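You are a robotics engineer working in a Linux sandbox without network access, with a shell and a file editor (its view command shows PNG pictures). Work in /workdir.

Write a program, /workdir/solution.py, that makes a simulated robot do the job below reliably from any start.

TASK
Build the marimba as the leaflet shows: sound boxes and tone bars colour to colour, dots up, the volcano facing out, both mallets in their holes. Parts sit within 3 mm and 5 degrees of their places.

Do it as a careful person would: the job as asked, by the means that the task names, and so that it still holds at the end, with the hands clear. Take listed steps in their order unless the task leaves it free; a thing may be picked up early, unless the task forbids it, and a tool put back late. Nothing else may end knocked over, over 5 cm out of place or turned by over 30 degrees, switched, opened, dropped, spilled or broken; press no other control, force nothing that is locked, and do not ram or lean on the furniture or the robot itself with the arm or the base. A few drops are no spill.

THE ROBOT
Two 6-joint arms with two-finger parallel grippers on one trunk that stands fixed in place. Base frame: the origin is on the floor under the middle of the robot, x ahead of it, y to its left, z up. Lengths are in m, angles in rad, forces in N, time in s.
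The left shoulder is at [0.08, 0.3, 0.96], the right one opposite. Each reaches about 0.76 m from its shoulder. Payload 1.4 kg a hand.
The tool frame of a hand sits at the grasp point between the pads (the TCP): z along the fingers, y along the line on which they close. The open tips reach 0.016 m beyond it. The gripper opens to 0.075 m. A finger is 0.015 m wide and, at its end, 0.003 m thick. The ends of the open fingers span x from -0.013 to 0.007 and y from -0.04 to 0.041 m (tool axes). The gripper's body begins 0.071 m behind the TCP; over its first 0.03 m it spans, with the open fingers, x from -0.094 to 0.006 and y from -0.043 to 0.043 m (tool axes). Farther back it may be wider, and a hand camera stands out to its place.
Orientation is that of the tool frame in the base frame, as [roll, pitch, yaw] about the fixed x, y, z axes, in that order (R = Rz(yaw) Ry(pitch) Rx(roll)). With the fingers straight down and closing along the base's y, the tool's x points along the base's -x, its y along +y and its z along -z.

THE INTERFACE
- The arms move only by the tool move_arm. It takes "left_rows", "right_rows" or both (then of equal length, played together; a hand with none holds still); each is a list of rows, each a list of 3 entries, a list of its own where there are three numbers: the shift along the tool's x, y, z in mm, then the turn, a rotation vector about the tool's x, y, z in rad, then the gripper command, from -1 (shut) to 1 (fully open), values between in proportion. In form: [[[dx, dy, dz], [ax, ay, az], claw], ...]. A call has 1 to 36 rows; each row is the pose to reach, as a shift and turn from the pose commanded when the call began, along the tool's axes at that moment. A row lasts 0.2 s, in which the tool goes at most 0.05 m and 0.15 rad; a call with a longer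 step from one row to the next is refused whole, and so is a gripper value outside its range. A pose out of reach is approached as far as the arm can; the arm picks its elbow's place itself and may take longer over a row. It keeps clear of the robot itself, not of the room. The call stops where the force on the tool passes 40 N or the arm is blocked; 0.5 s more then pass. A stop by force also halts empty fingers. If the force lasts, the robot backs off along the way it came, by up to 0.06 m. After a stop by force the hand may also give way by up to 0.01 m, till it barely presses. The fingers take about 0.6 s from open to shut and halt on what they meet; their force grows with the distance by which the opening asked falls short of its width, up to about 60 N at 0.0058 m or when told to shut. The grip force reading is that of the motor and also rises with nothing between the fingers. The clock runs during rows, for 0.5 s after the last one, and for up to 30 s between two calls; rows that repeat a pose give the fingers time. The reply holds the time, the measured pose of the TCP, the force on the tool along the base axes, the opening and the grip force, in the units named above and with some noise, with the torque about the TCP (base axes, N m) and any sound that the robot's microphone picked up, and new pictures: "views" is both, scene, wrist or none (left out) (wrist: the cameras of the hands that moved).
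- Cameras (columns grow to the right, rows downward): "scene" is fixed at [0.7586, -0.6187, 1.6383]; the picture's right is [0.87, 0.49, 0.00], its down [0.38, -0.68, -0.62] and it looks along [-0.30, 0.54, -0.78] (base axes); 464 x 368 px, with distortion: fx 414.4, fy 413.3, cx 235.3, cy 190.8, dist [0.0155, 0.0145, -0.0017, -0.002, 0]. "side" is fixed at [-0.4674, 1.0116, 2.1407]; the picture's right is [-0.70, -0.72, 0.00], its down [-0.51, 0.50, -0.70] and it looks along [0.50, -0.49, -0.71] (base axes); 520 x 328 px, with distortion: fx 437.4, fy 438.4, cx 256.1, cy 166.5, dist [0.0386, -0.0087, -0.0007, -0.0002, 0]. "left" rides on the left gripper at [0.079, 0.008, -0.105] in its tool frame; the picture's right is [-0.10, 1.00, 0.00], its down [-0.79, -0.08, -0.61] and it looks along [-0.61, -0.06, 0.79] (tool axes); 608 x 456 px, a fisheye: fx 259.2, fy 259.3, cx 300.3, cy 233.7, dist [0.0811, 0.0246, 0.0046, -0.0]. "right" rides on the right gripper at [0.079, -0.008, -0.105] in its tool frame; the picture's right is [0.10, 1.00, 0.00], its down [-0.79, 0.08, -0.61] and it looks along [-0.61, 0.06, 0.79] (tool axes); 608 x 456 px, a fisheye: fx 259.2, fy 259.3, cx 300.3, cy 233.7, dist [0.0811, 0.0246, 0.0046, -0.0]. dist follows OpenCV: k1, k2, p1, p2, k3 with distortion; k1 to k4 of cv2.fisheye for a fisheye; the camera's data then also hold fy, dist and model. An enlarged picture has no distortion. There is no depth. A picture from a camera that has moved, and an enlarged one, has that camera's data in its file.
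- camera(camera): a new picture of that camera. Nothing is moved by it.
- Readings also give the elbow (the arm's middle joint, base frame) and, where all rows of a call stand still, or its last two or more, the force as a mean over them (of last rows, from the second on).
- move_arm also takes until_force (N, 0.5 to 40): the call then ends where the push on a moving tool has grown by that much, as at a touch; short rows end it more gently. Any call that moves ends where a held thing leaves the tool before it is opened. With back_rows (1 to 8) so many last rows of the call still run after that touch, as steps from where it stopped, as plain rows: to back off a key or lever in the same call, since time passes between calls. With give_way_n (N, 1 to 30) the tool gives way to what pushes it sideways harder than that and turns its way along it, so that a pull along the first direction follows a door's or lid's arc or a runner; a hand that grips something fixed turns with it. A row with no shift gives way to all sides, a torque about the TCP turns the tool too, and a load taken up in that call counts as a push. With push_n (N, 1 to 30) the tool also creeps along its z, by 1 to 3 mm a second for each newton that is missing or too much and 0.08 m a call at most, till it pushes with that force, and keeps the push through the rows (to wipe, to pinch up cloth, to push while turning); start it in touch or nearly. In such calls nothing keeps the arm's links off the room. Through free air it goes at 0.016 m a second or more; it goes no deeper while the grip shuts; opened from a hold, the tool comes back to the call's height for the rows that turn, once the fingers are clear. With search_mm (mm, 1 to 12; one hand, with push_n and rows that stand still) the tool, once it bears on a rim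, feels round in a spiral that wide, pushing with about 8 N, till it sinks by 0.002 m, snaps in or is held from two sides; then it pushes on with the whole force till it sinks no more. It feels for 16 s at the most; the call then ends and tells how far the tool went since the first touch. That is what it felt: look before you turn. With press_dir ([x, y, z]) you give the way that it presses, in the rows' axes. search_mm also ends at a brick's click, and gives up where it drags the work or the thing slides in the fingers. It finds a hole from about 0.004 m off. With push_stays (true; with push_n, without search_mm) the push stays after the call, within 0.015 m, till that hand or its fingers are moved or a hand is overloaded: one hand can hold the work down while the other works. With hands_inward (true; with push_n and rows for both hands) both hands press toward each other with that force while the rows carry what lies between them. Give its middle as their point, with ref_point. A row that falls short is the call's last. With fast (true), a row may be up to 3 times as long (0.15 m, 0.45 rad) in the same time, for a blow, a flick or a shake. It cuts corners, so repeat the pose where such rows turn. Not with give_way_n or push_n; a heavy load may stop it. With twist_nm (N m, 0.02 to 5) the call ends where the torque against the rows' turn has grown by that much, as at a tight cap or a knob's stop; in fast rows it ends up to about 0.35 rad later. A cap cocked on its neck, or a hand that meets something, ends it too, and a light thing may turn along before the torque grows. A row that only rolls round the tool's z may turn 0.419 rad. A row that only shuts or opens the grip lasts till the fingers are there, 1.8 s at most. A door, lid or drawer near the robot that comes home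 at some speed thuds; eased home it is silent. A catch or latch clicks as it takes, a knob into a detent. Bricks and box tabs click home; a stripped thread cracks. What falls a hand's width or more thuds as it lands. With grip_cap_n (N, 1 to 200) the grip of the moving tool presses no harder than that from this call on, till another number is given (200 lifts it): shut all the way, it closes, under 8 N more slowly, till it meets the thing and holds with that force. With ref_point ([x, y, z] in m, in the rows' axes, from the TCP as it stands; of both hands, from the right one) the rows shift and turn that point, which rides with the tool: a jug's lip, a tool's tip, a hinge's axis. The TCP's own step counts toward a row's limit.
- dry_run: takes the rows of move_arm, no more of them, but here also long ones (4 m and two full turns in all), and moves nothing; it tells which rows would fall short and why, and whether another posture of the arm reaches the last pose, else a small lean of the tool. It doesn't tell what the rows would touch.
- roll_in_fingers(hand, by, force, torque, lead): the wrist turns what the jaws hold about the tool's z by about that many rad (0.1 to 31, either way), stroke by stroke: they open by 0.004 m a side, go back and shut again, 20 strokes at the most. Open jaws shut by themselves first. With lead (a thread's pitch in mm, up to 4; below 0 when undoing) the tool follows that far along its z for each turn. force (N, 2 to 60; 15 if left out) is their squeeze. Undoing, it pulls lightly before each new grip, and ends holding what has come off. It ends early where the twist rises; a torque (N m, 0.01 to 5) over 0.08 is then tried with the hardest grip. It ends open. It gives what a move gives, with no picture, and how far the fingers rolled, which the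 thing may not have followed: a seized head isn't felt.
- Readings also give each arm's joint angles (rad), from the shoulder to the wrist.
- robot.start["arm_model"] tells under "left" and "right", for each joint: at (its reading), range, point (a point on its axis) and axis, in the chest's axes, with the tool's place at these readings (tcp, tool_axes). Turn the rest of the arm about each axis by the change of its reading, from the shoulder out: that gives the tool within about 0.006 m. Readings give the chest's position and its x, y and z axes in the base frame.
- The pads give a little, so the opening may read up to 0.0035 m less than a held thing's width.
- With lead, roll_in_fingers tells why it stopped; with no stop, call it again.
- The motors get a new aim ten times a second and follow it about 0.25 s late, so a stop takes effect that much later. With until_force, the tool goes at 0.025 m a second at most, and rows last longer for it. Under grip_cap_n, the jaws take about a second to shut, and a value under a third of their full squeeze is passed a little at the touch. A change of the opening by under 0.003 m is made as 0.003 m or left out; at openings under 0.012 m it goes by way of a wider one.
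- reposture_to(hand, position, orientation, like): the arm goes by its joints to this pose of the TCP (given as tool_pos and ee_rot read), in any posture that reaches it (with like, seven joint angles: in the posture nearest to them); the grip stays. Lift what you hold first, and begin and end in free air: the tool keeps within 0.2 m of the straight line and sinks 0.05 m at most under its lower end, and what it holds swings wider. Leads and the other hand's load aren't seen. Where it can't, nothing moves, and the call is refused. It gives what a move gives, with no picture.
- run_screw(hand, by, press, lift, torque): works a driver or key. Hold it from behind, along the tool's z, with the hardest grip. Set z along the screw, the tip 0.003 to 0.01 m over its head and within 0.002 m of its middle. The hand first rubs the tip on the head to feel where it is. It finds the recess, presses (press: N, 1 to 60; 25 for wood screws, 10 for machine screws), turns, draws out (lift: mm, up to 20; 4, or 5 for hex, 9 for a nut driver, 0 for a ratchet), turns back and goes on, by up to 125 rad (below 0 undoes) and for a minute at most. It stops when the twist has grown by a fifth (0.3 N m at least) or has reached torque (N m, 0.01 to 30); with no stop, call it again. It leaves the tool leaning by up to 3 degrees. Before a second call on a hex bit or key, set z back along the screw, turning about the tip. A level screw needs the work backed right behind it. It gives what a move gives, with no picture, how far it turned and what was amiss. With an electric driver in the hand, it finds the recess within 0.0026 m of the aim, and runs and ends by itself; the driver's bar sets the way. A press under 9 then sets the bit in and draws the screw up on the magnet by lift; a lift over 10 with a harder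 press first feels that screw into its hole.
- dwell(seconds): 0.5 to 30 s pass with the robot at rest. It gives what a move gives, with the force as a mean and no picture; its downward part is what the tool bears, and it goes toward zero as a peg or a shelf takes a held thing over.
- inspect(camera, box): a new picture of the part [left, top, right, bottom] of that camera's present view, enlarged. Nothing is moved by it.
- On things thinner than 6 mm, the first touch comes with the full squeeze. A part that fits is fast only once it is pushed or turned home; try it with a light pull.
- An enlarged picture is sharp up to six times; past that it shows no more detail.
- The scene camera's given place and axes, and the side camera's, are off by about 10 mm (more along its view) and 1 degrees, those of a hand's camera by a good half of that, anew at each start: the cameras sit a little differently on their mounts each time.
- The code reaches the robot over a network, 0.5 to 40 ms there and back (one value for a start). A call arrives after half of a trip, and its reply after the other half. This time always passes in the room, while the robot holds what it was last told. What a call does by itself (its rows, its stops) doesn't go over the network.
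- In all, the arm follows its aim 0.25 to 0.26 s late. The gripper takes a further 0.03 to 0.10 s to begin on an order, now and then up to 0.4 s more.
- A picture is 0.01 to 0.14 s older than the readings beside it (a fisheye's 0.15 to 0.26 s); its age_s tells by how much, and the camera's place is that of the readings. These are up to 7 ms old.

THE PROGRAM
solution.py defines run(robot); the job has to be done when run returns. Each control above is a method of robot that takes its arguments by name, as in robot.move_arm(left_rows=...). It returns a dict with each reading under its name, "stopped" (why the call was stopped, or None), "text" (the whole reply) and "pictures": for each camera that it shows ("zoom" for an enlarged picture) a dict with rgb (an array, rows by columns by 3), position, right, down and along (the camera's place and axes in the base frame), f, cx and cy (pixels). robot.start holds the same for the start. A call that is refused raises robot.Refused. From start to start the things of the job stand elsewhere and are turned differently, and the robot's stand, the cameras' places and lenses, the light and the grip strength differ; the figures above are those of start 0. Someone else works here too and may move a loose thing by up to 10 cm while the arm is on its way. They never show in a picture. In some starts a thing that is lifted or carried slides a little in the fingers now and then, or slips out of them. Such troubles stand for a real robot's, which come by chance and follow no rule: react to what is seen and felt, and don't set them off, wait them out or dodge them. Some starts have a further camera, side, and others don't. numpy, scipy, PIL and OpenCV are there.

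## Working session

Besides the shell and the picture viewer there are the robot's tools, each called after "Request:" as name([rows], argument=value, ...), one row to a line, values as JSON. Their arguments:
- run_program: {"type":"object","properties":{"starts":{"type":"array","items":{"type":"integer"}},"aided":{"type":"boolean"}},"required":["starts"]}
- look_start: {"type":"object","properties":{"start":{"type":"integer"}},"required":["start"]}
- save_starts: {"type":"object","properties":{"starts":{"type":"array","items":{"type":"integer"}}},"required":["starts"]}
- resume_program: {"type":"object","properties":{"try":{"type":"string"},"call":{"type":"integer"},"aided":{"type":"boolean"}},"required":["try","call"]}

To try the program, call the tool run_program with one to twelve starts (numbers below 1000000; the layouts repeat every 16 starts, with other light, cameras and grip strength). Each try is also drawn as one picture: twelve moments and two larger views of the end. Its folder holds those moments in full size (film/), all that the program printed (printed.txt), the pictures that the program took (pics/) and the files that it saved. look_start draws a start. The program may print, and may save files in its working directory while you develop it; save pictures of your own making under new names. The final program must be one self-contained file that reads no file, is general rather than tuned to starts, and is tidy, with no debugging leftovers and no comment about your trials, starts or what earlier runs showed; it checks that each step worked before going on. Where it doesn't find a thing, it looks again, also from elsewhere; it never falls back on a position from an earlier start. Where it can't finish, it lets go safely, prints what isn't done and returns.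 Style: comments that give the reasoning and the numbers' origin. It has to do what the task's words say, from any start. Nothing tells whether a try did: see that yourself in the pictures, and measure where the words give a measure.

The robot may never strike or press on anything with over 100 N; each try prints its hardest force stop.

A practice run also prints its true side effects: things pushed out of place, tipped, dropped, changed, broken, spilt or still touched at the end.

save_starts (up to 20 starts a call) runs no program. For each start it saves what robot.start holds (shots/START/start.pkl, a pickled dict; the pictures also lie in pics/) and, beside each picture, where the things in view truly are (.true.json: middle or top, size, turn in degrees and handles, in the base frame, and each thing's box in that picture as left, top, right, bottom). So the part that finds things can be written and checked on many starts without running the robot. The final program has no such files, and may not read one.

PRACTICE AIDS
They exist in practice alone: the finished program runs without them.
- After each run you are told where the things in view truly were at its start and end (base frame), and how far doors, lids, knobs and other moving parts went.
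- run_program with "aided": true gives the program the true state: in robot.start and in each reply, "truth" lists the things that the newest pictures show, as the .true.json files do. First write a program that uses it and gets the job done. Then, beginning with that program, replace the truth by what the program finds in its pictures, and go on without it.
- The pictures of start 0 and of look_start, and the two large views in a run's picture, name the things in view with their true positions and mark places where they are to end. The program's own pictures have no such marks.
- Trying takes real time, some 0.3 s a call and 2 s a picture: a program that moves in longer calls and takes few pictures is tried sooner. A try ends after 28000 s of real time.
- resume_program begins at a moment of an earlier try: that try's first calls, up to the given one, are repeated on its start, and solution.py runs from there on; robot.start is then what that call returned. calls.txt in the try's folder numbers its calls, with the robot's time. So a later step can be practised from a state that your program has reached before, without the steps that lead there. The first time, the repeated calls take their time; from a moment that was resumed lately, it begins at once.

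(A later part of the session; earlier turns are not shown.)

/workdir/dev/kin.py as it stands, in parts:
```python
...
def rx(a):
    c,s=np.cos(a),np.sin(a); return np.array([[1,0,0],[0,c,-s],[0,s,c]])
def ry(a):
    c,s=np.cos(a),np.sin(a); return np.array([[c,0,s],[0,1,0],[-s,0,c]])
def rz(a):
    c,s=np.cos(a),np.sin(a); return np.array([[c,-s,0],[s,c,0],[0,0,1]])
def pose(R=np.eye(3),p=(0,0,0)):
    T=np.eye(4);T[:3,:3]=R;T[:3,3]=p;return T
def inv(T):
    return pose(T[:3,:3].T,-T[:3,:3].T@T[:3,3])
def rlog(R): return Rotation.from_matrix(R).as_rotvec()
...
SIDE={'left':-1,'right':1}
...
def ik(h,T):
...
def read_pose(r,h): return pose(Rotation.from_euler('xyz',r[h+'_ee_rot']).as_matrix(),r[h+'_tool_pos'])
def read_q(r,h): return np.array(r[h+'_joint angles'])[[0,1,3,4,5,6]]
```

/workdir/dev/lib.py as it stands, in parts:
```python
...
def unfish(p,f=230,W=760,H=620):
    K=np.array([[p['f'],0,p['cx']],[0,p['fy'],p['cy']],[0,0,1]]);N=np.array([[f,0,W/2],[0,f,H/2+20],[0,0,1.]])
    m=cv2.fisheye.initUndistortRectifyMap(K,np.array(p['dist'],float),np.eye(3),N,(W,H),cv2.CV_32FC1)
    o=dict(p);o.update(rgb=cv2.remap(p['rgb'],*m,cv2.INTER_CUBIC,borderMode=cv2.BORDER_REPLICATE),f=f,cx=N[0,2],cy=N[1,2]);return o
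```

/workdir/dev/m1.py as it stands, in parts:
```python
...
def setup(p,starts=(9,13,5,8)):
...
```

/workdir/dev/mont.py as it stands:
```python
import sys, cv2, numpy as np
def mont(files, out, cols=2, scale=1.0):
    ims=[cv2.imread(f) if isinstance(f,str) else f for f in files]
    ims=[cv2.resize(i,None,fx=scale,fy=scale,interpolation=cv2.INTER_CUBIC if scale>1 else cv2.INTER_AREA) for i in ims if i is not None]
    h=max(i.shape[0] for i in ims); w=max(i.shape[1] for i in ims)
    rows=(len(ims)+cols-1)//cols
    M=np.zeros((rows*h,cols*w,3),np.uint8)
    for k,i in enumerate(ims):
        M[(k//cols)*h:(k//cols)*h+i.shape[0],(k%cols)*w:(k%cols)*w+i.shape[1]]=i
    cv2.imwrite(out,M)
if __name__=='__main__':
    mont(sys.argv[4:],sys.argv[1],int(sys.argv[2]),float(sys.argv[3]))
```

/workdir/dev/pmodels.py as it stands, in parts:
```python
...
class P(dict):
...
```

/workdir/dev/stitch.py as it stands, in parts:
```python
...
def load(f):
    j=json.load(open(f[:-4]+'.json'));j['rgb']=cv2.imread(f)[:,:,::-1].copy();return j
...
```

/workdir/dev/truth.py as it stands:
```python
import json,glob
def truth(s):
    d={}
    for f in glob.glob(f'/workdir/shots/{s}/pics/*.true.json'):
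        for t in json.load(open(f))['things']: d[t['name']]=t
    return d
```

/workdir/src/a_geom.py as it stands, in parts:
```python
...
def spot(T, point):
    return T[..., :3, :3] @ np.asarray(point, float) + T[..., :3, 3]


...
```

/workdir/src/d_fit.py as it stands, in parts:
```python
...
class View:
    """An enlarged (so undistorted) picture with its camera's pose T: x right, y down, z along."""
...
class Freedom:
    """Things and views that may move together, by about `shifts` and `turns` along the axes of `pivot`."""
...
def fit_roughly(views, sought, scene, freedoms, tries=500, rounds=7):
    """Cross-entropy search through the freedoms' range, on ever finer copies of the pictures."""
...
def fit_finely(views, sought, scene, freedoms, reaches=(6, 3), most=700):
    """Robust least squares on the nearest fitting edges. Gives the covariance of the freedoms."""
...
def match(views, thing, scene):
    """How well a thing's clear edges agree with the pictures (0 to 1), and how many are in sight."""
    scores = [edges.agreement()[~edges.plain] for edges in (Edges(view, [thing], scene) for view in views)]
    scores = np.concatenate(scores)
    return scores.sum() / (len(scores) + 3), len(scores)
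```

View /workdir/v/a.png

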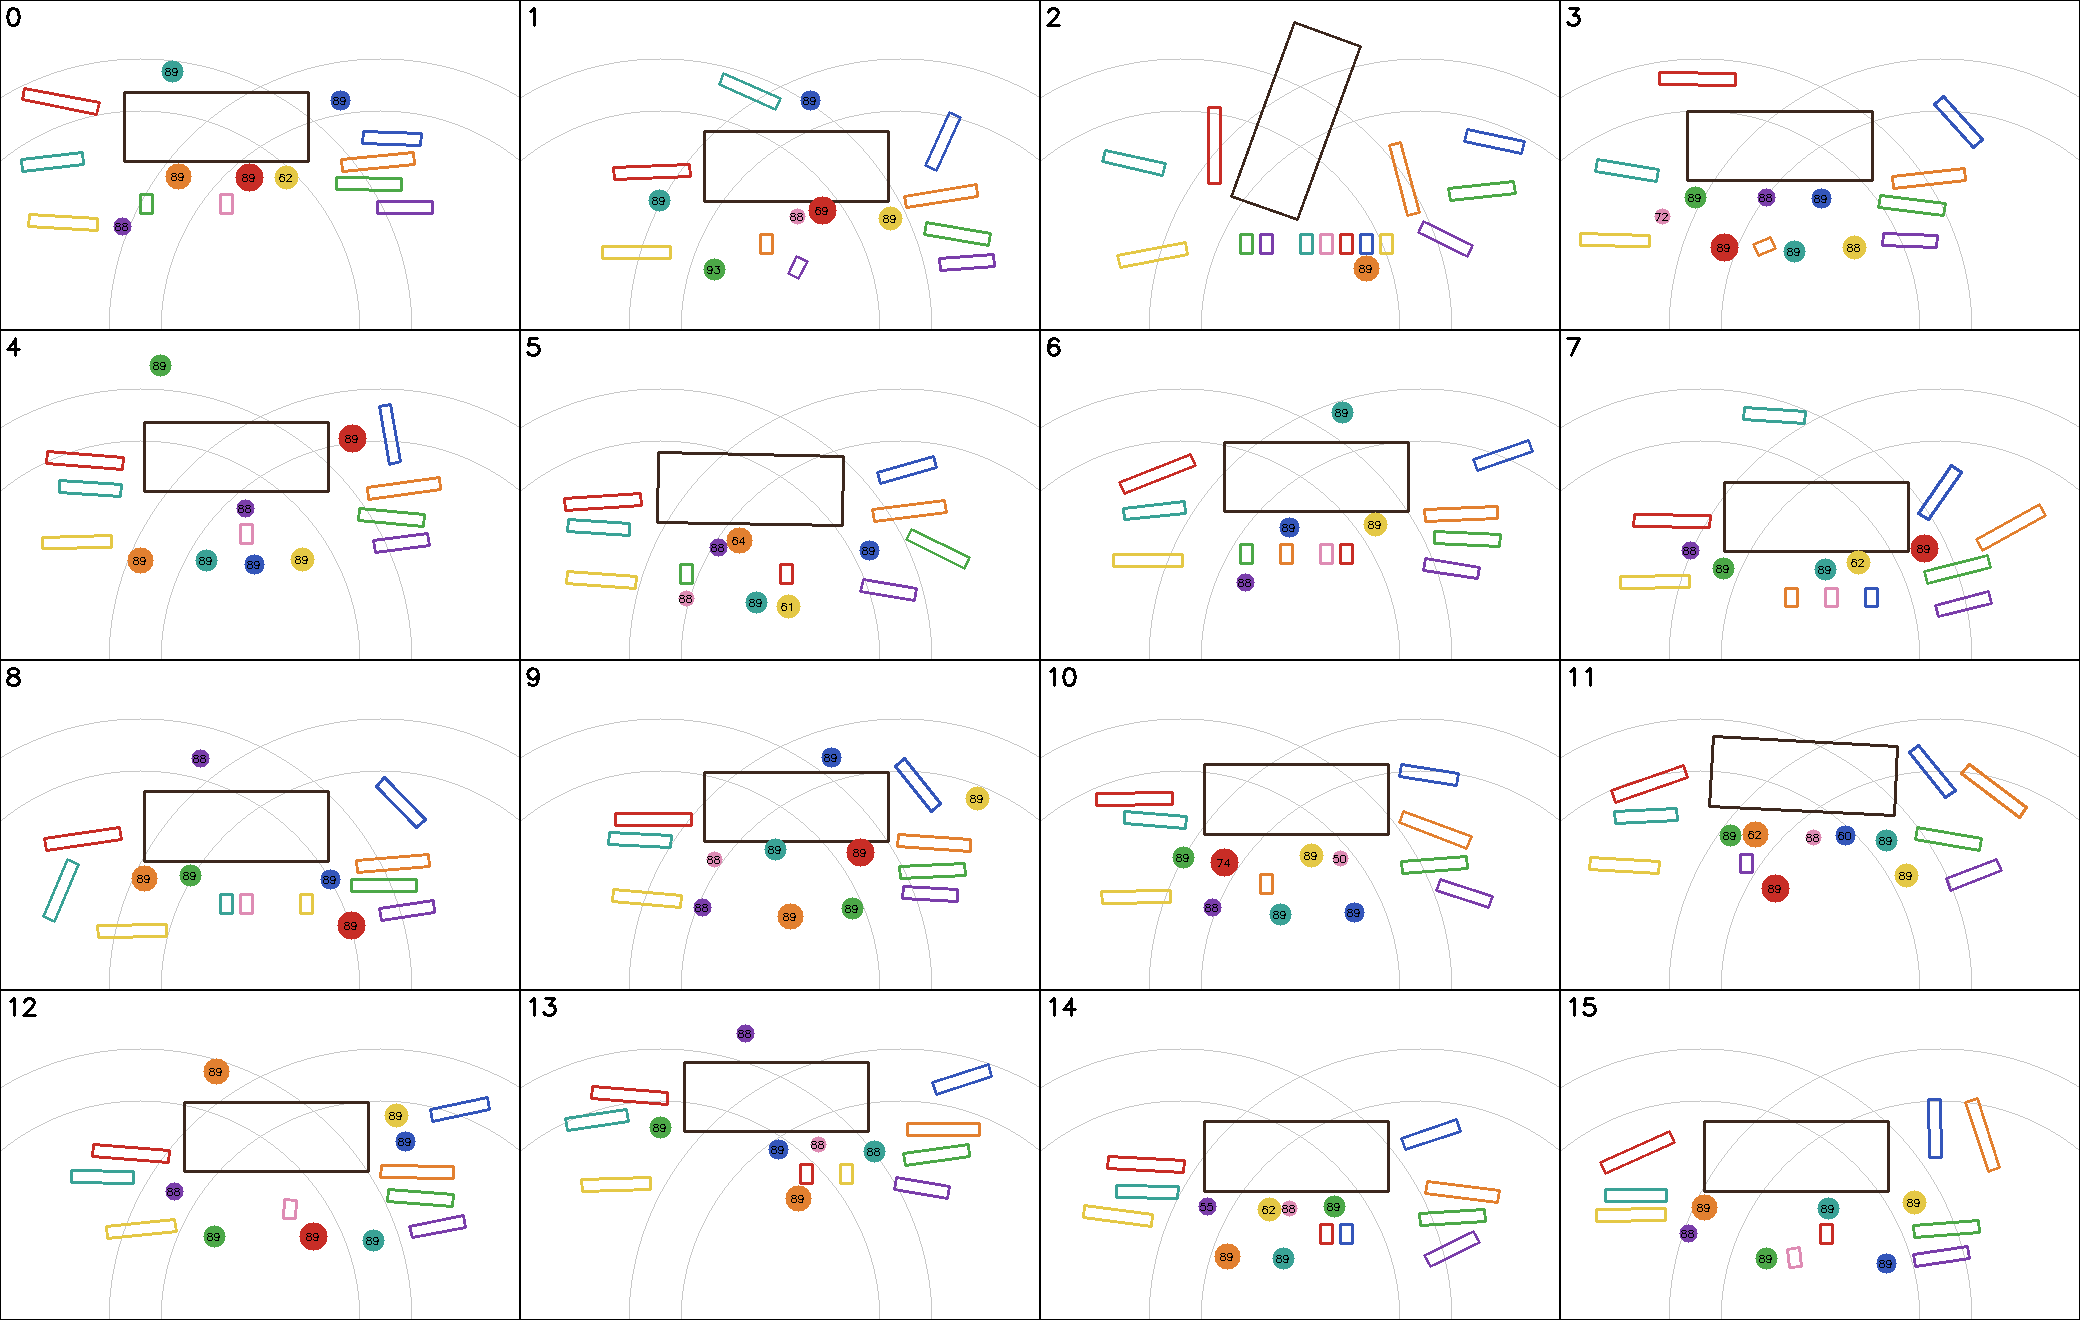

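View /workdir/v/b.png

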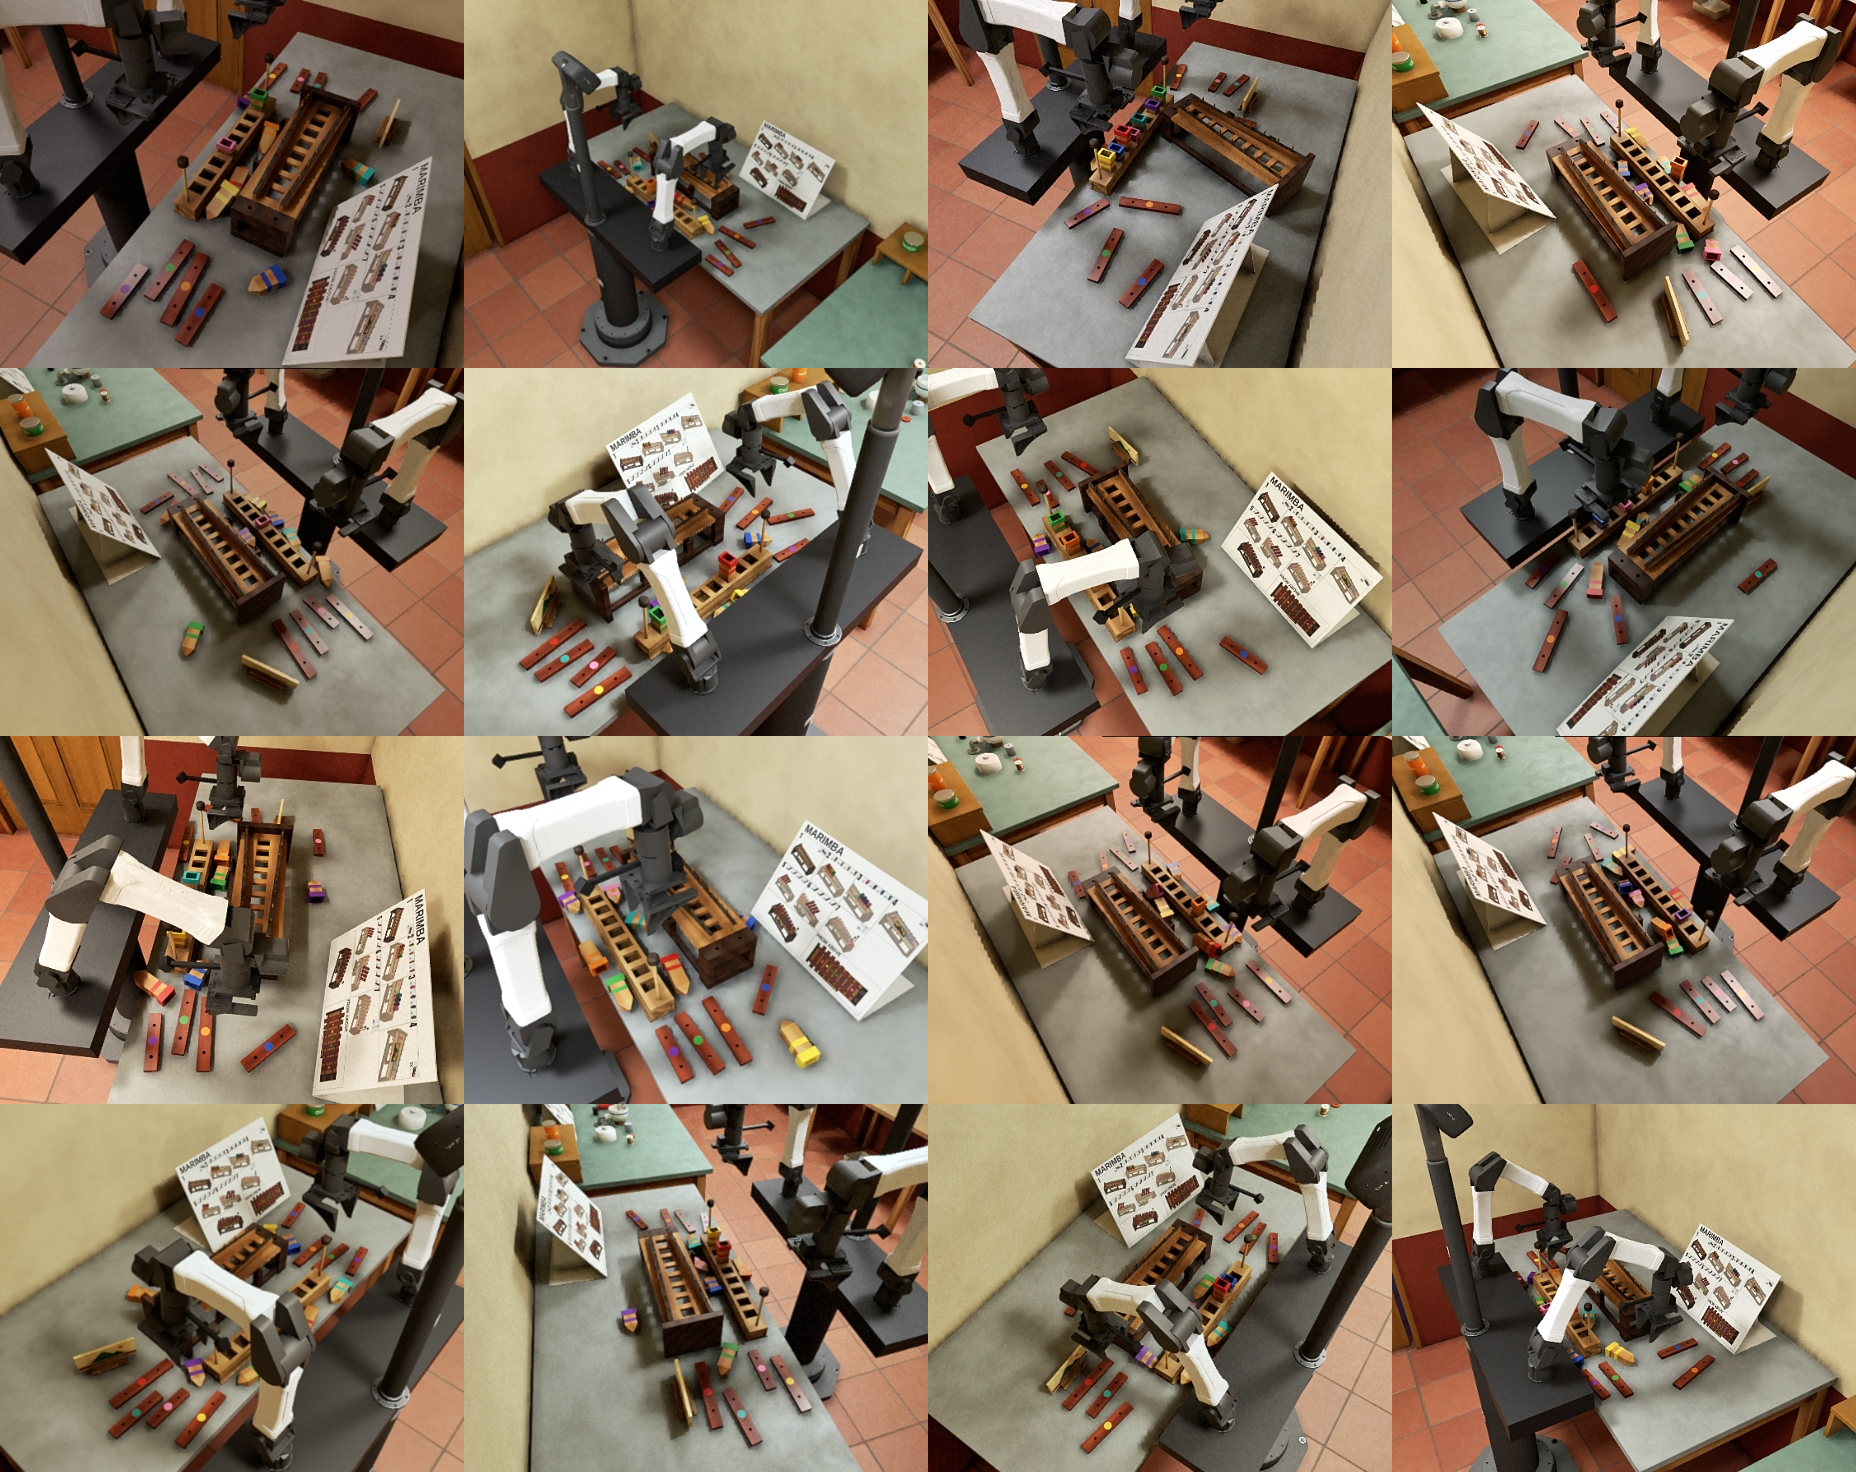

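```bash
cd /workdir && cat > dev/m2.py <<'E'
from m1 import *
import kin
p=P(pickle.load(open('v/p.pkl','rb')));p['felt']=.05
out={}
for s in (9,13):
    S=setup(p,(s,));_,things,scene,_=S[s]
    log=pickle.load(open(f'runs/006_start{s}/log.pkl','rb'));rows=[]
    corr={h:np.eye(4) for h in kin.SIDE}
    for i,e in enumerate(log):
        if not e['tag'].startswith('cam_'): continue
        h=e['tag'][4:];v=View(unfish(e['pics'][h]));T0=v.T.copy();best=None
        for k,start in enumerate((T0@corr[h],T0)):
            v.T=start.copy();f=Freedom([v],v.T,.015,.05);fit_roughly([v],things,scene,[f],tries=1500,rounds=10)
            f=Freedom([v],v.T,.006,.02);fit([v],things,scene,[f]);C=fit_finely([v],things,scene,[f],(3,2))
            m=match([v],things[0],scene)
            if best is None or m[0]>best[0][0]: best=m,v.T.copy(),np.sqrt(np.diag(f.basis@C@f.basis.T))
            if m[0]>.55: break
        m,T,sd=best;D=inv(T0)@T
        if m[0]>.5: corr[h]=D
        r=log[i-1]['r']
        print(s,h,f'{m[0]:.2f} {m[1]}',(T[:3,3]-T0[:3,3])*1000,rlog(T[:3,:3]@T0[:3,:3].T)/DEG,sd[:3].max().round(5),(sd[3:].max()/DEG).round(2))
        prev=[x for x in log[:i-1] if h+'_tool_pos' in x['r']][-1]
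        rows.append(dict(h=h,m=m,T=T,T0=T0,q=kin.read_q(r,h),read=kin.read_pose(r,h),cmd=log[i-1]['cmd'][h],qprev=kin.read_q(prev['r'],h),force=r[h+'_force'],mom=r[h+'_moment']))
    out[s]=rows
pickle.dump(out,open('v/arm.pkl','wb'))
E
time python dev/m2.py
```

```text
9 left 0.79 418 [-2.51  5.89 -5.59] [1.22 2.66 0.15] 0.00068 0.14
9 left 0.64 448 [ 1.37  5.78 -7.14] [-0.3   1.95  0.77] 0.00152 0.21
9 left 0.43 488 [-1.73  6.39 -2.51] [2.31 1.84 0.51] 0.00161 0.22
9 left 0.74 441 [-2.82  8.56 -5.04] [1.81 1.99 0.46] 0.00121 0.17
9 left 0.56 461 [ 3.95  5.85 -1.76] [1.64 1.42 0.6 ] 0.00144 0.21
9 left 0.80 425 [-1.62  5.6  -7.87] [-0.1   1.86  0.63] 0.00158 0.23
9 left 0.52 444 [-0.22  7.3  -1.57] [0.3  1.87 0.85] 0.00216 0.3
9 left 0.82 415 [ 0.46 11.16 -5.93] [1.98 1.42 0.51] 0.00114 0.2
9 left 0.23 482 [-1.82  4.62 -4.6 ] [ 2.25  1.65 -0.12] 0.00174 0.23
9 left 0.79 382 [-2.71  1.95 -2.89] [-1.12  2.26  0.58] 0.00107 0.17
9 left 0.56 461 [-0.53  4.68 -6.09] [2.04 1.79 0.55] 0.00156 0.18
9 left 0.68 458 [ 2.87  9.59 -8.77] [ 1.34  1.86 -0.05] 0.00084 0.16
9 left 0.65 417 [-2.    2.56  0.64] [0.24 2.09 0.29] 0.00135 0.22
9 left 0.76 403 [-1.21 11.19 -8.22] [2.03 2.07 0.76] 0.00094 0.16
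9 left 0.78 424 [-3.2   5.32 -3.6 ] [0.39 2.28 0.25] 0.00082 0.15
9 left 0.71 447 [ 4.92 11.87 -8.59] [1.93 1.71 0.44] 0.00101 0.17
9 left 0.79 429 [ 1.15  9.6  -8.31] [3.01 1.29 0.28] 0.00122 0.19
9 left 0.73 454 [-1.12  1.21 -6.75] [1.33 1.7  0.32] 0.00113 0.18
9 left 0.71 486 [-1.09 -0.55 -9.38] [ 1.02  2.62 -0.36] 0.00106 0.18
9 left 0.77 479 [ 2.56 11.44 -7.37] [1.4  1.83 0.75] 0.00111 0.18
9 left 0.69 471 [-2.59  2.54 -4.12] [1.13 2.23 0.19] 0.00096 0.16
9 left 0.58 407 [-3.73  4.86 -0.4 ] [1.3  1.93 0.97] 0.0014 0.22
9 right 0.88 425 [-1.57  1.06  1.5 ] [-0.07  0.54  0.11] 0.00094 0.16
9 right 0.88 411 [-2.6   2.81  0.07] [-0.38  0.44  0.25] 0.0009 0.16
9 right 0.89 397 [-4.69 -0.14 -3.35] [-0.78  0.98 -0.15] 0.00105 0.18
9 right 0.74 461 [ 1.81  1.82 -1.61] [-0.67 -0.39  0.16] 0.00095 0.15
9 right 0.80 411 [-3.52  2.16 -2.06] [-1.2   0.16 -0.04] 0.00114 0.2
9 right 0.80 414 [-2.59 -0.35 -1.87] [-1.45 -0.17  0.58] 0.00108 0.19
9 right 0.72 405 [-0.87  2.35  2.05] [-0.21  1.13  0.28] 0.00155 0.25
9 right 0.53 453 [-4.84  0.29  0.44] [-1.04  0.83 -0.44] 0.00145 0.23
9 right 0.88 436 [-1.61  3.3   1.31] [-0.54  0.5   0.58] 0.00097 0.16
9 right 0.77 450 [-0.93  0.96 -4.52] [-1.27 -0.33  0.42] 0.00068 0.14
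9 right 0.83 449 [ 0.48  2.75 -2.7 ] [-0.78 -0.68  0.5 ] 0.00115 0.18
9 right 0.73 480 [-3.53 -1.29 -2.38] [-1.83 -0.08 -0.33] 0.00094 0.17
9 right 0.83 420 [-2.24  1.11  0.94] [-0.68  0.64  0.63] 0.00112 0.19
9 right 0.78 417 [-0.59  1.6   1.67] [-0.41  0.51  0.27] 0.00084 0.15
9 right 0.74 438 [ 0.39  0.78 -2.37] [-0.97 -0.51  0.28] 0.00082 0.16
9 right 0.84 452 [ 0.5   1.78 -2.57] [-1.   -0.08 -0.01] 0.00082 0.16
9 right 0.88 473 [-3.7  -0.25 -4.  ] [-1.96 -0.26 -0.75] 0.00095 0.15
9 right 0.75 430 [-0.94  2.72 -2.94] [-0.87 -0.44  0.21] 0.00087 0.16
9 right 0.81 410 [0.43 2.56 0.48] [0.05 0.16 0.13] 0.00107 0.18
9 right 0.78 418 [-1.11  1.94 -1.36] [-1.06 -0.02  0.11] 0.00089 0.17
9 right 0.41 428 [-5.53 -0.08  0.35] [-0.63  0.03  0.11] 0.0019 0.27
9 right 0.85 451 [-1.53  0.   -0.48] [-1.21  0.22  0.26] 0.00076 0.16
13 left 0.67 407 [-24.56  -0.67   0.46] [ 0.83 -2.96 -2.04] 0.00085 0.13
13 left 0.70 454 [ 0.29 10.55 17.96] [ 1.62 -3.41 -1.72] 0.00173 0.23
13 left 0.72 421 [-25.41   0.42  -1.35] [ 0.84 -2.24 -1.77] 0.00137 0.16
13 left 0.69 479 [-8.76  0.31 17.53] [ 0.66 -2.15 -2.06] 0.00147 0.21
13 left 0.52 407 [-11.58   6.11  18.73] [ 1.64 -2.14 -1.45] 0.00129 0.2
13 left 0.76 426 [-2.56 16.74  9.79] [ 1.45 -3.81 -2.03] 0.00196 0.24
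13 left 0.32 447 [-11.59   6.31  15.16] [ 0.69 -1.89 -2.01] 0.00219 0.31
13 left 0.78 466 [-14.1    8.8    8.81] [ 1.14 -2.44 -1.65] 0.00157 0.23
13 left 0.80 411 [-14.65  14.03   3.63] [ 1.87 -2.98 -2.21] 0.00119 0.19
13 left 0.46 455 [-27.44  -9.26   8.78] [-1.01 -2.43 -2.38] 0.00237 0.21
13 left 0.75 439 [-12.51  10.53  10.95] [ 1.36 -3.09 -1.26] 0.00104 0.17
13 left 0.54 456 [-19.11   6.19   3.59] [ 0.61 -3.63 -2.69] 0.00165 0.22
13 left 0.77 468 [-22.39  -9.69   8.99] [ 0.73 -3.15 -2.19] 0.00165 0.21
13 left 0.80 433 [-11.04  14.08   0.29] [ 1.2  -3.89 -1.88] 0.00093 0.17
13 left 0.77 446 [-26.01 -11.08   4.03] [ 1.21 -3.2  -1.72] 0.00124 0.21
13 left 0.77 466 [-6.98  9.61 11.93] [ 0.67 -3.3  -1.37] 0.00127 0.19
13 left 0.81 406 [-13.74  15.21  -0.28] [ 2.24 -3.23 -1.4 ] 0.00092 0.15
13 left 0.63 444 [-23.91  -6.95   6.62] [ 0.01 -2.64 -2.3 ] 0.00137 0.16
13 left 0.53 447 [-17.55   4.93   5.41] [ 0.38 -2.92 -2.14] 0.00165 0.2
13 left 0.80 411 [-20.81   8.37   4.51] [ 1.74 -2.22 -1.55] 0.00071 0.15
13 left 0.75 437 [-23.64   3.93  -2.31] [ 2.19 -3.26 -1.87] 0.00114 0.15
13 left 0.82 429 [-21.76   5.43   3.36] [ 1.55 -1.54 -0.86] 0.00088 0.18
13 right 0.85 416 [3.79 3.25 1.25] [-1.1   0.41 -0.54] 0.00081 0.13
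13 right 0.84 373 [-5.05  6.67 -1.51] [-0.87  0.93 -0.56] 0.00117 0.22
13 right 0.61 471 [ 5.96  2.   -3.22] [-1.6   0.06 -0.49] 0.00121 0.18
13 right 0.78 451 [ 0.25  5.55 -0.28] [-0.89 -0.24 -0.62] 0.00179 0.23
13 right 0.76 415 [0.4  2.71 2.39] [-1.33 -0.27 -0.52] 0.00151 0.19
13 right 0.53 425 [-0.03  7.88  1.6 ] [-0.87  0.39 -0.09] 0.00207 0.24
13 right 0.50 423 [-6.1   5.98 -1.54] [-0.92  0.26 -0.58] 0.00142 0.25
13 right 0.80 399 [3.08 5.29 2.6 ] [-1.43  0.39 -0.16] 0.00124 0.19
13 right 0.75 393 [4.13 3.12 0.59] [-1.2  -0.56 -0.5 ] 0.00091 0.13
13 right 0.69 439 [ 4.71 -1.17 -4.3 ] [-1.45 -0.41 -0.04] 0.00133 0.18
13 right 0.74 437 [-5.2  3.5 -2.6] [-0.96 -0.39 -0.63] 0.00108 0.18
13 right 0.75 407 [-5.3   6.41 -1.54] [-1.09  0.43 -0.77] 0.00081 0.16
13 right 0.72 396 [0.29 6.98 3.61] [-1.36  0.46  0.02] 0.00138 0.2
13 right 0.71 422 [3.94 3.98 2.26] [-1.43  0.45 -0.47] 0.00126 0.18
13 right 0.79 427 [ 4.21 -4.18 -2.03] [-1.09  0.23 -0.55] 0.00095 0.18
13 right 0.84 422 [5.53 1.55 0.29] [-1.22 -0.2  -0.93] 0.00064 0.13
13 right 0.82 432 [-4.52  2.97 -6.85] [-0.86 -0.3  -0.78] 0.00136 0.21
13 right 0.79 452 [ 5.06  1.37 -2.47] [-1.34  0.17 -0.42] 0.00102 0.17
13 right 0.71 459 [ 4.4   2.49 -1.18] [-1.03  0.71 -0.61] 0.00099 0.18
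13 right 0.82 417 [5.56 1.19 0.56] [-0.92  0.95 -0.6 ] 0.00136 0.23
13 right 0.62 444 [ 5.19 -3.16 -2.55] [-1.17  0.25 -0.62] 0.00081 0.14
13 right 0.65 433 [3.77 5.04 0.97] [-1.42 -0.53 -0.75] 0.0013 0.17
real	0m31.278s
user	0m32.897s
sys	0m1.062s
```

```bash
cd /workdir && cat > dev/m3.py <<'E'
from lib import *
import kin
from scipy.optimize import least_squares
D=pickle.load(open('v/arm.pkl','rb'))
def chain(h,q):
    s=kin.SIDE[h];o=np.array([.06,-s*.3,.96]);A=rz(s*q[0]);p2=o+A@[.02,0,0];p3=p2+A@ry(q[1])@[0,0,.264];p4=p3+A@ry(q[1]+q[2]-np.pi/2)@[.245,0,.06]
    B=A@ry(q[1]+q[2]+q[3]-np.pi);p5=p4+B@[0,0,-.074];R=B@rx(-s*(q[4]-np.pi/2))@rz(-s*q[5])@kin.DOWN
    return np.array([o,p2,p3,p4,p5,p5]),np.array([s*UP,A[:,1],A[:,1],A[:,1],-s*B[:,0],s*R[:,2]]),pose(R,p5+R@[.044,0,.1663])
def grav(h,q):
    P,A,T=chain(h,q);cs=[(P[1]+P[2])/2,(P[2]+P[3])/2,(P[3]+P[4])/2,P[4],spot(T,[-.035,0,-.1])];ms=[1.3,1.0,.45,.4,.7]
    return np.array([0]+[sum(np.cross(c-P[j],[0,0,-9.81*m])@A[j] for c,m in zip(cs[j-1:],ms[j-1:])) for j in range(1,6)])
if __name__=='__main__':
 for s in D:
  rows=[r for r in D[s] if r['m'][0]>.5]
  for r in rows:
    r['P'],r['A'],Tk=chain(r['h'],r['q']);r['g']=grav(r['h'],r['q']);r['qc']=kin.ik(r['h'],r['cmd']);r['qr']=kin.ik(r['h'],r['read'])
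  def design(r,terms):
    c=np.array([r['T'][:3,3]+r['T'][:3,2]*.25])[0]   # measured point: where the camera looks
    tw=lambda a,p:np.r_[np.cross(a,c-p),a]
    J=np.array([tw(a,p) for a,p in zip(r['A'],r['P'])]).T;R=r['T0'][:3,:3];k=r['h']=='right'
    M=np.array([np.r_[a,0,0,0] for a in R.T]+[tw(a,r['T0'][:3,3]) for a in R.T]).T
    cols=[J*.03,M*([.005]*3+[.01]*3)]
    if 'sag' in terms: cols.append(J*r['g']*.01)
    if 'sgn' in terms: cols.append(J*np.tanh(r['g']/.1)*.01)
    if 'dir' in terms: cols.append(J*np.sign(r['q']-r['qprev'])*.01)
    if 'lag' in terms: cols.append(J*(r['qc']-r['qr'])*1)
    if 'scale' in terms: cols.append(J*(r['q']-[.4,.3,1.4,.7,1.57,0])*.02)
    if 'base' in terms: cols.append(np.array([np.r_[a,0,0,0]*.003 for a in np.eye(3)]+[tw(a,r['P'][0])*.005 for a in np.eye(3)]).T)
    X=np.hstack(cols);W=np.array([np.r_[1,0,0,0,0,0]*.002,np.r_[0,1,0,0,0,0]*.002,tw(UP,[.5,0,0])*.004]).T
    w=rlog(r['T'][:3,:3]@R.T);y=np.r_[r['T'][:3,3]-r['T0'][:3,3]+np.cross(w,c-r['T'][:3,3]),w]
    return np.hstack([X*(1-k),X*k,W]),y
  for terms in ([],['sag'],['sgn'],['dir'],['lag'],['scale'],['base'],['sag','sgn'],['sag','dir'],['sag','scale'],['sag','sgn','dir','scale']):
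    X,y=zip(*[design(r,terms) for r in rows]);X=np.array(X);y=np.array(y);w=np.array([1/.0008]*3+[1/.003]*3)
    A=(X*w[:,None]).reshape(-1,X.shape[2]);b=(y*w).ravel();H=A.T@A+np.eye(A.shape[1]);x=np.linalg.solve(H,A.T@b)
    loo=[]
    for i in range(len(rows)):
        Ai=A[6*i:6*i+6];xi=np.linalg.solve(H-Ai.T@Ai,A.T@b-Ai.T@b[6*i:6*i+6]);loo.append(y[i]-X[i]@xi)
    loo=np.array(loo);print(s,terms,'LOO rms mm',np.sqrt((loo[:,:3]**2).mean(0))*1000,'deg',np.sqrt((loo[:,3:]**2).mean(0))/DEG)
    if len(terms) in(0,4):
        n=(len(x)-3)//2;print(x[:n].reshape(-1,6),'\n',x[n:2*n].reshape(-1,6),x[-3:])
  for r in rows[:12]+rows[-8:]: print(r['h'],(r['qc']-r['qr'])*1000,np.sign(r['q']-r['qprev']),r['g'])
E
python dev/m3.py
```

```text
9 [] LOO rms mm [1.   1.53 1.82] deg [0.32 0.32 0.27]
[[-0.4  -0.05  0.85  0.64 -0.21  0.23]
 [-0.03 -0.54 -0.75  0.21  0.5   0.39]] 
 [[ 0.26  0.11  0.38 -0.07  0.38 -0.34]
 [ 0.67  0.33 -0.62  0.15  0.7   0.33]] [ 2.19 -1.18 -2.68]
9 ['sag'] LOO rms mm [1.01 1.53 1.76] deg [0.33 0.29 0.25]
9 ['sgn'] LOO rms mm [1.   1.47 1.75] deg [0.33 0.31 0.24]
9 ['dir'] LOO rms mm [0.78 1.22 1.87] deg [0.33 0.27 0.2 ]
9 ['lag'] LOO rms mm [0.87 1.12 1.9 ] deg [0.34 0.26 0.2 ]
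9 ['scale'] LOO rms mm [1.03 1.52 1.87] deg [0.35 0.29 0.24]
9 ['base'] LOO rms mm [0.89 1.14 0.8 ] deg [0.19 0.23 0.22]
9 ['sag', 'sgn'] LOO rms mm [0.97 1.52 1.77] deg [0.35 0.29 0.23]
9 ['sag', 'dir'] LOO rms mm [0.85 1.22 1.83] deg [0.32 0.27 0.2 ]
9 ['sag', 'scale'] LOO rms mm [1.01 1.38 1.77] deg [0.35 0.27 0.25]
9 ['sag', 'sgn', 'dir', 'scale'] LOO rms mm [0.76 1.29 1.82] deg [0.34 0.25 0.2 ]
[[-0.42 -0.28 -0.34 -0.11 -0.24  0.17]
 [ 0.04 -0.56 -0.59  0.38  0.51  0.42]
 [ 0.    0.11  0.63  1.67  0.79  0.  ]
 [ 0.   -0.09 -0.11  0.57  0.1   0.02]
 [-0.32 -0.09 -0.09 -0.28 -0.35 -0.14]
 [ 0.1  -0.21  0.05  1.2   0.6  -0.05]] 
 [[ 0.3  -0.55 -0.46 -0.2   0.46 -0.24]
 [ 0.63  0.39 -0.62  0.26  0.82  0.37]
 [ 0.    0.28  0.52  0.12 -0.06 -0.09]
 [ 0.   -0.18 -0.15 -0.03  0.48 -0.8 ]
 [-0.3  -0.22 -0.05 -0.12 -0.22 -0.28]
 [ 0.14 -0.79 -0.12  0.19  0.91 -0.12]] [ 1.84 -0.85 -2.08]
left [  3.23 -21.24  17.85 -27.12  12.57  13.6 ] [ 1. -1.  1. -1.  1.  1.] [ 0.    5.29  5.82  0.75  0.04 -0.03]
left [ -7.31  16.65 -22.18  24.03 -17.27 -20.09] [-1.  1. -1.  1. -1. -1.] [0.   6.56 5.34 0.5  0.04 0.02]
left [  3.29 -12.95  21.24 -28.7   17.    17.15] [ 1. -1.  1. -1.  1.  1.] [ 0.    2.1   5.35  0.53 -0.19  0.01]
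left [ -8.54  23.07 -23.58  17.88 -16.47 -15.05] [ 0.  0. -1.  0.  0. -1.] [ 0.    8.14  5.16  0.14 -0.26  0.02]
left [-10.96 -14.13  15.77  24.26 -18.85 -20.32] [-1. -1.  1.  1. -1. -1.] [0.   1.64 5.11 0.48 0.09 0.01]
left [  2.79   8.55 -18.37  18.23  15.35  14.46] [ 1.  1. -1.  1.  1.  1.] [ 0.    4.6   5.12  0.16 -0.21  0.02]
left [  3.31 -19.9   16.04 -27.92   6.12  10.19] [ 1. -1.  1. -1.  1.  1.] [ 0.    4.78  5.62  0.55 -0.18  0.03]
left [ -7.28  18.81 -15.13  16.44  12.41 -15.52] [-1.  1. -1.  1.  1. -1.] [ 0.    9.1   5.1   0.29  0.15 -0.01]
left [  9.15 -15.69  18.48  -5.87  17.57  17.78] [ 1. -1.  1.  1.  1.  1.] [ 0.    1.48  5.12  0.27  0.04 -0.01]
left [ -8.49  25.98 -32.95 -23.33  11.23 -20.44] [-1.  1. -1. -1.  1. -1.] [ 0.    8.85  6.03  0.98 -0.11  0.04]
left [ -9.13 -18.99  18.57  19.39 -19.51  13.31] [-1. -1.  1.  1. -1.  1.] [ 0.    4.12  5.05  0.03  0.17 -0.02]
left [  8.75 -20.65  25.63 -33.87 -12.3  -13.24] [ 1. -1.  1. -1. -1. -1.] [0.   2.63 5.76 0.76 0.12 0.  ]
right [  8.87 -17.98  19.01 -29.87  16.05  16.16] [ 1. -1.  1. -1.  1.  1.] [ 0.    3.49  5.46  0.45  0.14 -0.02]
right [  9.54  18.05  12.15 -31.66  20.79  18.3 ] [ 1.  1.  1. -1.  1.  1.] [ 0.    5.95  5.94  0.9  -0.04 -0.04]
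right [  9.75  29.99 -35.06  35.56 -14.43 -14.86] [ 1.  1. -1.  1. -1. -1.] [ 0.    9.71  5.78  0.76 -0.03 -0.02]
right [  6.85 -13.86  11.69 -24.48  16.41 -12.77] [ 1. -1.  1. -1.  1. -1.] [ 0.    4.27  6.03  1.01 -0.19  0.05]
right [ -9.12 -17.37 -15.89  20.2  -19.32  13.26] [-1. -1. -1.  1. -1.  1.] [ 0.    3.64  6.01  0.94  0.15 -0.05]
right [ -7.78 -19.55 -16.86  22.31 -18.31 -13.96] [-1. -1. -1.  1. -1. -1.] [ 0.    3.25  5.73  0.71  0.19 -0.04]
right [  4.45  21.8  -23.69  26.23  15.46 -17.16] [ 1.  1. -1.  1.  1. -1.] [ 0.    7.29  5.51  0.48  0.02 -0.01]
right [  4.11  16.38 -15.01 -27.23 -18.03  14.47] [ 1.  1. -1. -1. -1.  1.] [ 0.    9.07  5.63  0.68  0.1  -0.02]
13 [] LOO rms mm [1.28 1.53 1.12] deg [0.31 0.27 0.24]
[[ 0.83  0.03  0.02 -1.45  0.54 -1.18]
 [-0.18 -0.6  -3.96  0.54 -0.15  0.65]] 
 [[-0.35  0.03  0.01  0.38  0.67  0.14]
 [ 0.6   0.7   0.99 -0.13 -0.22 -0.23]] [-2.22  3.45  4.29]
13 ['sag'] LOO rms mm [1.18 1.43 0.98] deg [0.27 0.21 0.24]
13 ['sgn'] LOO rms mm [1.22 1.44 1.06] deg [0.28 0.26 0.24]
13 ['dir'] LOO rms mm [1.02 1.11 1.05] deg [0.29 0.21 0.18]
13 ['lag'] LOO rms mm [1.07 1.05 1.02] deg [0.28 0.21 0.19]
13 ['scale'] LOO rms mm [1.13 1.19 0.92] deg [0.26 0.2  0.25]
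13 ['base'] LOO rms mm [0.96 1.2  0.81] deg [0.18 0.22 0.19]
13 ['sag', 'sgn'] LOO rms mm [1.19 1.45 0.99] deg [0.27 0.22 0.24]
13 ['sag', 'dir'] LOO rms mm [0.95 1.1  0.9 ] deg [0.26 0.19 0.18]
13 ['sag', 'scale'] LOO rms mm [1.16 1.18 0.95] deg [0.26 0.19 0.25]
13 ['sag', 'sgn', 'dir', 'scale'] LOO rms mm [0.99 0.96 0.95] deg [0.24 0.19 0.19]
[[ 0.71 -0.13  0.07 -1.54  0.62 -1.2 ]
 [-0.14 -0.68 -3.94  0.46 -0.29  0.46]
 [ 0.    0.1  -0.08 -0.16  0.01 -0.13]
 [ 0.   -0.04  0.02  0.63 -0.55 -1.3 ]
 [-0.26 -0.09  0.   -0.15 -0.11 -0.17]
 [ 0.14 -0.08  0.19 -0.34 -0.11 -0.22]] 
 [[-0.22  0.06 -0.85  0.33  0.7   0.16]
 [ 0.55  0.58  1.18  0.03 -0.17 -0.19]
 [ 0.    0.07  0.31  0.48  0.2  -0.1 ]
 [ 0.    0.02 -0.28  0.13  0.23 -1.04]
 [-0.3  -0.13 -0.03 -0.11 -0.25 -0.2 ]
 [-0.32 -0.17  0.03  0.03 -0.04 -0.17]] [-3.11  2.46  3.5 ]
left [  5.53 -22.33  20.38 -26.31  20.71  16.64] [ 1. -1.  1. -1.  1.  1.] [ 0.    5.3   5.82  0.75  0.04 -0.03]
left [ -5.81  17.59 -22.47  20.8  -20.25 -12.62] [-1.  1. -1.  1. -1. -1.] [0.   6.55 5.34 0.49 0.04 0.02]
left [  6.23 -13.28  15.91 -19.8   21.59  18.04] [ 1. -1.  1. -1.  1.  1.] [ 0.    2.1   5.37  0.53 -0.19  0.01]
left [ -6.78  22.43 -25.07  21.62 -19.05 -14.97] [-1.  0.  0.  0.  0. -1.] [ 0.    8.15  5.17  0.14 -0.26  0.02]
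left [ -3.26  22.14 -21.4  -23.33 -22.28  -9.55] [-1.  1. -1. -1. -1. -1.] [ 0.   10.29  5.77  0.72 -0.17  0.04]
left [ -4.44 -16.02  21.    19.6  -19.35  13.55] [-1. -1.  1.  1. -1.  1.] [0.   1.65 5.1  0.48 0.09 0.01]
left [  5.83 -18.77  17.43 -26.08  23.62  13.23] [ 1. -1.  1. -1. -1.  1.] [ 0.    4.79  5.63  0.56 -0.17  0.03]
left [ -6.51  21.27 -21.79  17.49 -23.32 -11.37] [-1.  1. -1.  1. -1. -1.] [ 0.    9.09  5.1   0.29  0.13 -0.01]
left [ -6.3   24.   -28.96 -23.36  20.16 -15.91] [-1.  1. -1. -1.  1. -1.] [ 0.    8.85  6.03  0.98 -0.11  0.04]
left [ -8.37 -16.82  17.05  20.65 -21.98  12.19] [-1. -1.  1.  1. -1.  1.] [ 0.    4.1   5.05  0.04  0.16 -0.02]
left [  5.43 -11.9   19.54 -25.43  21.75  13.06] [ 1. -1.  1. -1.  1.  1.] [ 0.    2.05  5.51  0.5   0.13 -0.02]
left [ -4.11  22.99 -28.3   20.31 -18.   -12.63] [-1.  1. -1.  1. -1. -1.] [ 0.    8.17  5.41  0.39  0.2  -0.02]
right [  8.29  19.92  13.69 -26.49  22.23  16.19] [ 1.  1.  1. -1.  1.  1.] [ 0.    5.94  5.95  0.91 -0.04 -0.04]
right [  9.13  25.2  -20.    18.47  -9.87 -15.05] [ 1.  1. -1.  1. -1. -1.] [ 0.    9.72  5.77  0.76 -0.03 -0.02]
right [  5.6  -22.39  19.36 -31.74  11.75 -16.38] [ 1. -1.  1. -1.  1. -1.] [ 0.    4.33  6.02  1.   -0.19  0.05]
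right [ -7.52 -22.33 -19.91  20.46 -14.72  10.72] [-1. -1. -1.  1. -1.  1.] [ 0.    3.68  6.    0.93  0.15 -0.05]
right [ -5.09  22.27 -17.42  16.23  13.24  14.41] [-1.  1. -1.  1.  1.  1.] [ 0.    9.38  6.04  0.98  0.15 -0.05]
right [ -7.33 -15.35  12.86  25.89 -13.29 -12.25] [-1. -1.  1.  1. -1. -1.] [ 0.    3.21  5.75  0.75  0.19 -0.04]
right [  5.05  24.67 -23.05 -27.23   9.48  12.07] [ 1.  1. -1. -1.  1.  1.] [ 0.    8.18  6.24  1.2  -0.03 -0.05]
right [  5.98  -0.31 -17.63  16.07 -17.22 -15.83] [ 1.  1. -1.  1. -1. -1.] [ 0.    7.43  5.49  0.44  0.01 -0.01]
```

```bash
cd /workdir && sed -i "s/for terms in (\[\],.*/for terms in (['base'],['base','dir'],['base','lag'],['base','dir','sag'],['base','dir','scale'],['base','dir','sag','sgn']):/; s/if len(terms) in(0,4):/if terms==['base','dir','sag']:/; /for r in rows\[:12\]/d" dev/m3.py && python dev/m3.py; python - <<'E'
import pickle
log=pickle.load(open('/workdir/runs/006_start13/log.pkl','rb'))
for e in log[:60:12]: print({k:v for k,v in e['r'].items() if 'chest' in k})
print(log[20]['r']['text'] if 'move' in log[20]['tag'] else log[21]['r']['text'])
E
```

```text
9 ['base'] LOO rms mm [0.89 1.14 0.8 ] deg [0.19 0.23 0.22]
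9 ['base', 'dir'] LOO rms mm [0.42 0.72 0.68] deg [0.13 0.15 0.11]
9 ['base', 'lag'] LOO rms mm [0.5  0.67 0.72] deg [0.15 0.15 0.12]
9 ['base', 'dir', 'sag'] LOO rms mm [0.45 0.68 0.6 ] deg [0.11 0.15 0.11]
[[-0.23  0.18  0.03  1.12 -0.53  0.29]
 [ 0.09 -0.56 -0.62  0.42  0.38  0.15]
 [ 0.    0.04  0.13  0.48  0.57  0.24]
 [-0.32 -0.05 -0.05 -0.1  -0.25 -0.31]
 [ 1.62  0.48 -1.45  0.99 -3.32  0.04]] 
 [[ 0.16  0.29 -0.28  0.2   0.35 -0.07]
 [ 0.53  0.4  -0.52  0.39  0.92  0.51]
 [ 0.    0.05  0.25  0.05  0.34  0.17]
 [-0.28 -0.11 -0.06 -0.11 -0.23 -0.29]
 [ 0.25 -0.15 -0.91 -0.17 -3.24  0.03]] [ 1.25  0.21 -0.68]
9 ['base', 'dir', 'scale'] LOO rms mm [0.44 0.72 0.63] deg [0.12 0.16 0.1 ]
9 ['base', 'dir', 'sag', 'sgn'] LOO rms mm [0.43 0.68 0.57] deg [0.11 0.16 0.11]
13 ['base'] LOO rms mm [0.96 1.2  0.81] deg [0.18 0.22 0.19]
13 ['base', 'dir'] LOO rms mm [0.66 0.56 0.69] deg [0.12 0.16 0.11]
13 ['base', 'lag'] LOO rms mm [0.71 0.5  0.72] deg [0.12 0.16 0.1 ]
13 ['base', 'dir', 'sag'] LOO rms mm [0.61 0.51 0.54] deg [0.09 0.13 0.1 ]
[[ 0.21  0.29  0.21 -1.47  0.35 -1.22]
 [ 0.03 -0.71 -3.96  0.61 -0.2   0.37]
 [ 0.    0.07 -0.11  0.7   0.18  0.05]
 [-0.23 -0.1  -0.08 -0.14 -0.16 -0.24]
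 [-2.19 -0.46 -0.37  0.29 -3.72 -0.04]] 
 [[ 0.05 -0.15 -0.47  0.63  0.66  0.17]
 [ 0.46  0.87  0.72  0.03 -0.06 -0.14]
 [ 0.    0.05  0.15  0.33  0.97  0.15]
 [-0.3  -0.09 -0.04 -0.11 -0.24 -0.25]
 [ 0.84  0.88 -1.16 -0.34 -0.63  0.01]] [-0.89  0.28  0.94]
13 ['base', 'dir', 'scale'] LOO rms mm [0.64 0.53 0.55] deg [0.09 0.14 0.09]
13 ['base', 'dir', 'sag', 'sgn'] LOO rms mm [0.61 0.5  0.56] deg [0.09 0.13 0.1 ]
{'chest position': [0.0, -0.0001, 0.9601], 'chest axes': [[1.0, -0.0004, 0.0], [0.0004, 1.0, 0.0], [0.0, 0.0, 1.0]]}
{}
{}
{'chest position': [0.0, -0.0001, 0.9601], 'chest axes': [[1.0, 0.0, 0.0], [0.0, 1.0, 0.0], [0.0, 0.0, 1.0]]}
{}
t: 50.9
left_tool_pos: [0.5833, 0.215, 1.0134]
left_ee_rot: [2.51, -0.138, 1.623]
left_force: [-8.9, 3.5, -3.3]
left_mean force: [-8.98, 3.21, -3.22]
left_moment: [0.1, 0.06, 0.14]
left_width: 0.075
left_grip_force: 0.1
left_joint angles: [0.34, 0.576, 0.0, 1.148, 0.855, 1.906, -1.319]
left_elbow: [0.214, 0.2449, 1.1809]
right_tool_pos: [0.127, -0.537, 1.0316]
right_ee_rot: [3.136, 0.08, 1.836]
right_force: [0.3, -3.2, 0.8]
right_mean force: [1.01, -2.43, 1.45]
right_moment: [0.04, 0.0, -0.05]
right_width: 0.075
right_grip_force: 0.0
right_joint angles: [-1.299, 0.014, 0.0, 1.593, 1.452, 1.567, 0.005]
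right_elbow: [0.0658, -0.3228, 1.2238]
left joints allow a turn about the tool's z of: [0.698, -3.491]
chest position: [0.0, -0.0001, 0.9601]
chest axes: [[1.0, 0.0, 0.0], [0.0, 1.0, 0.0], [0.0, 0.0, 1.0]]
```

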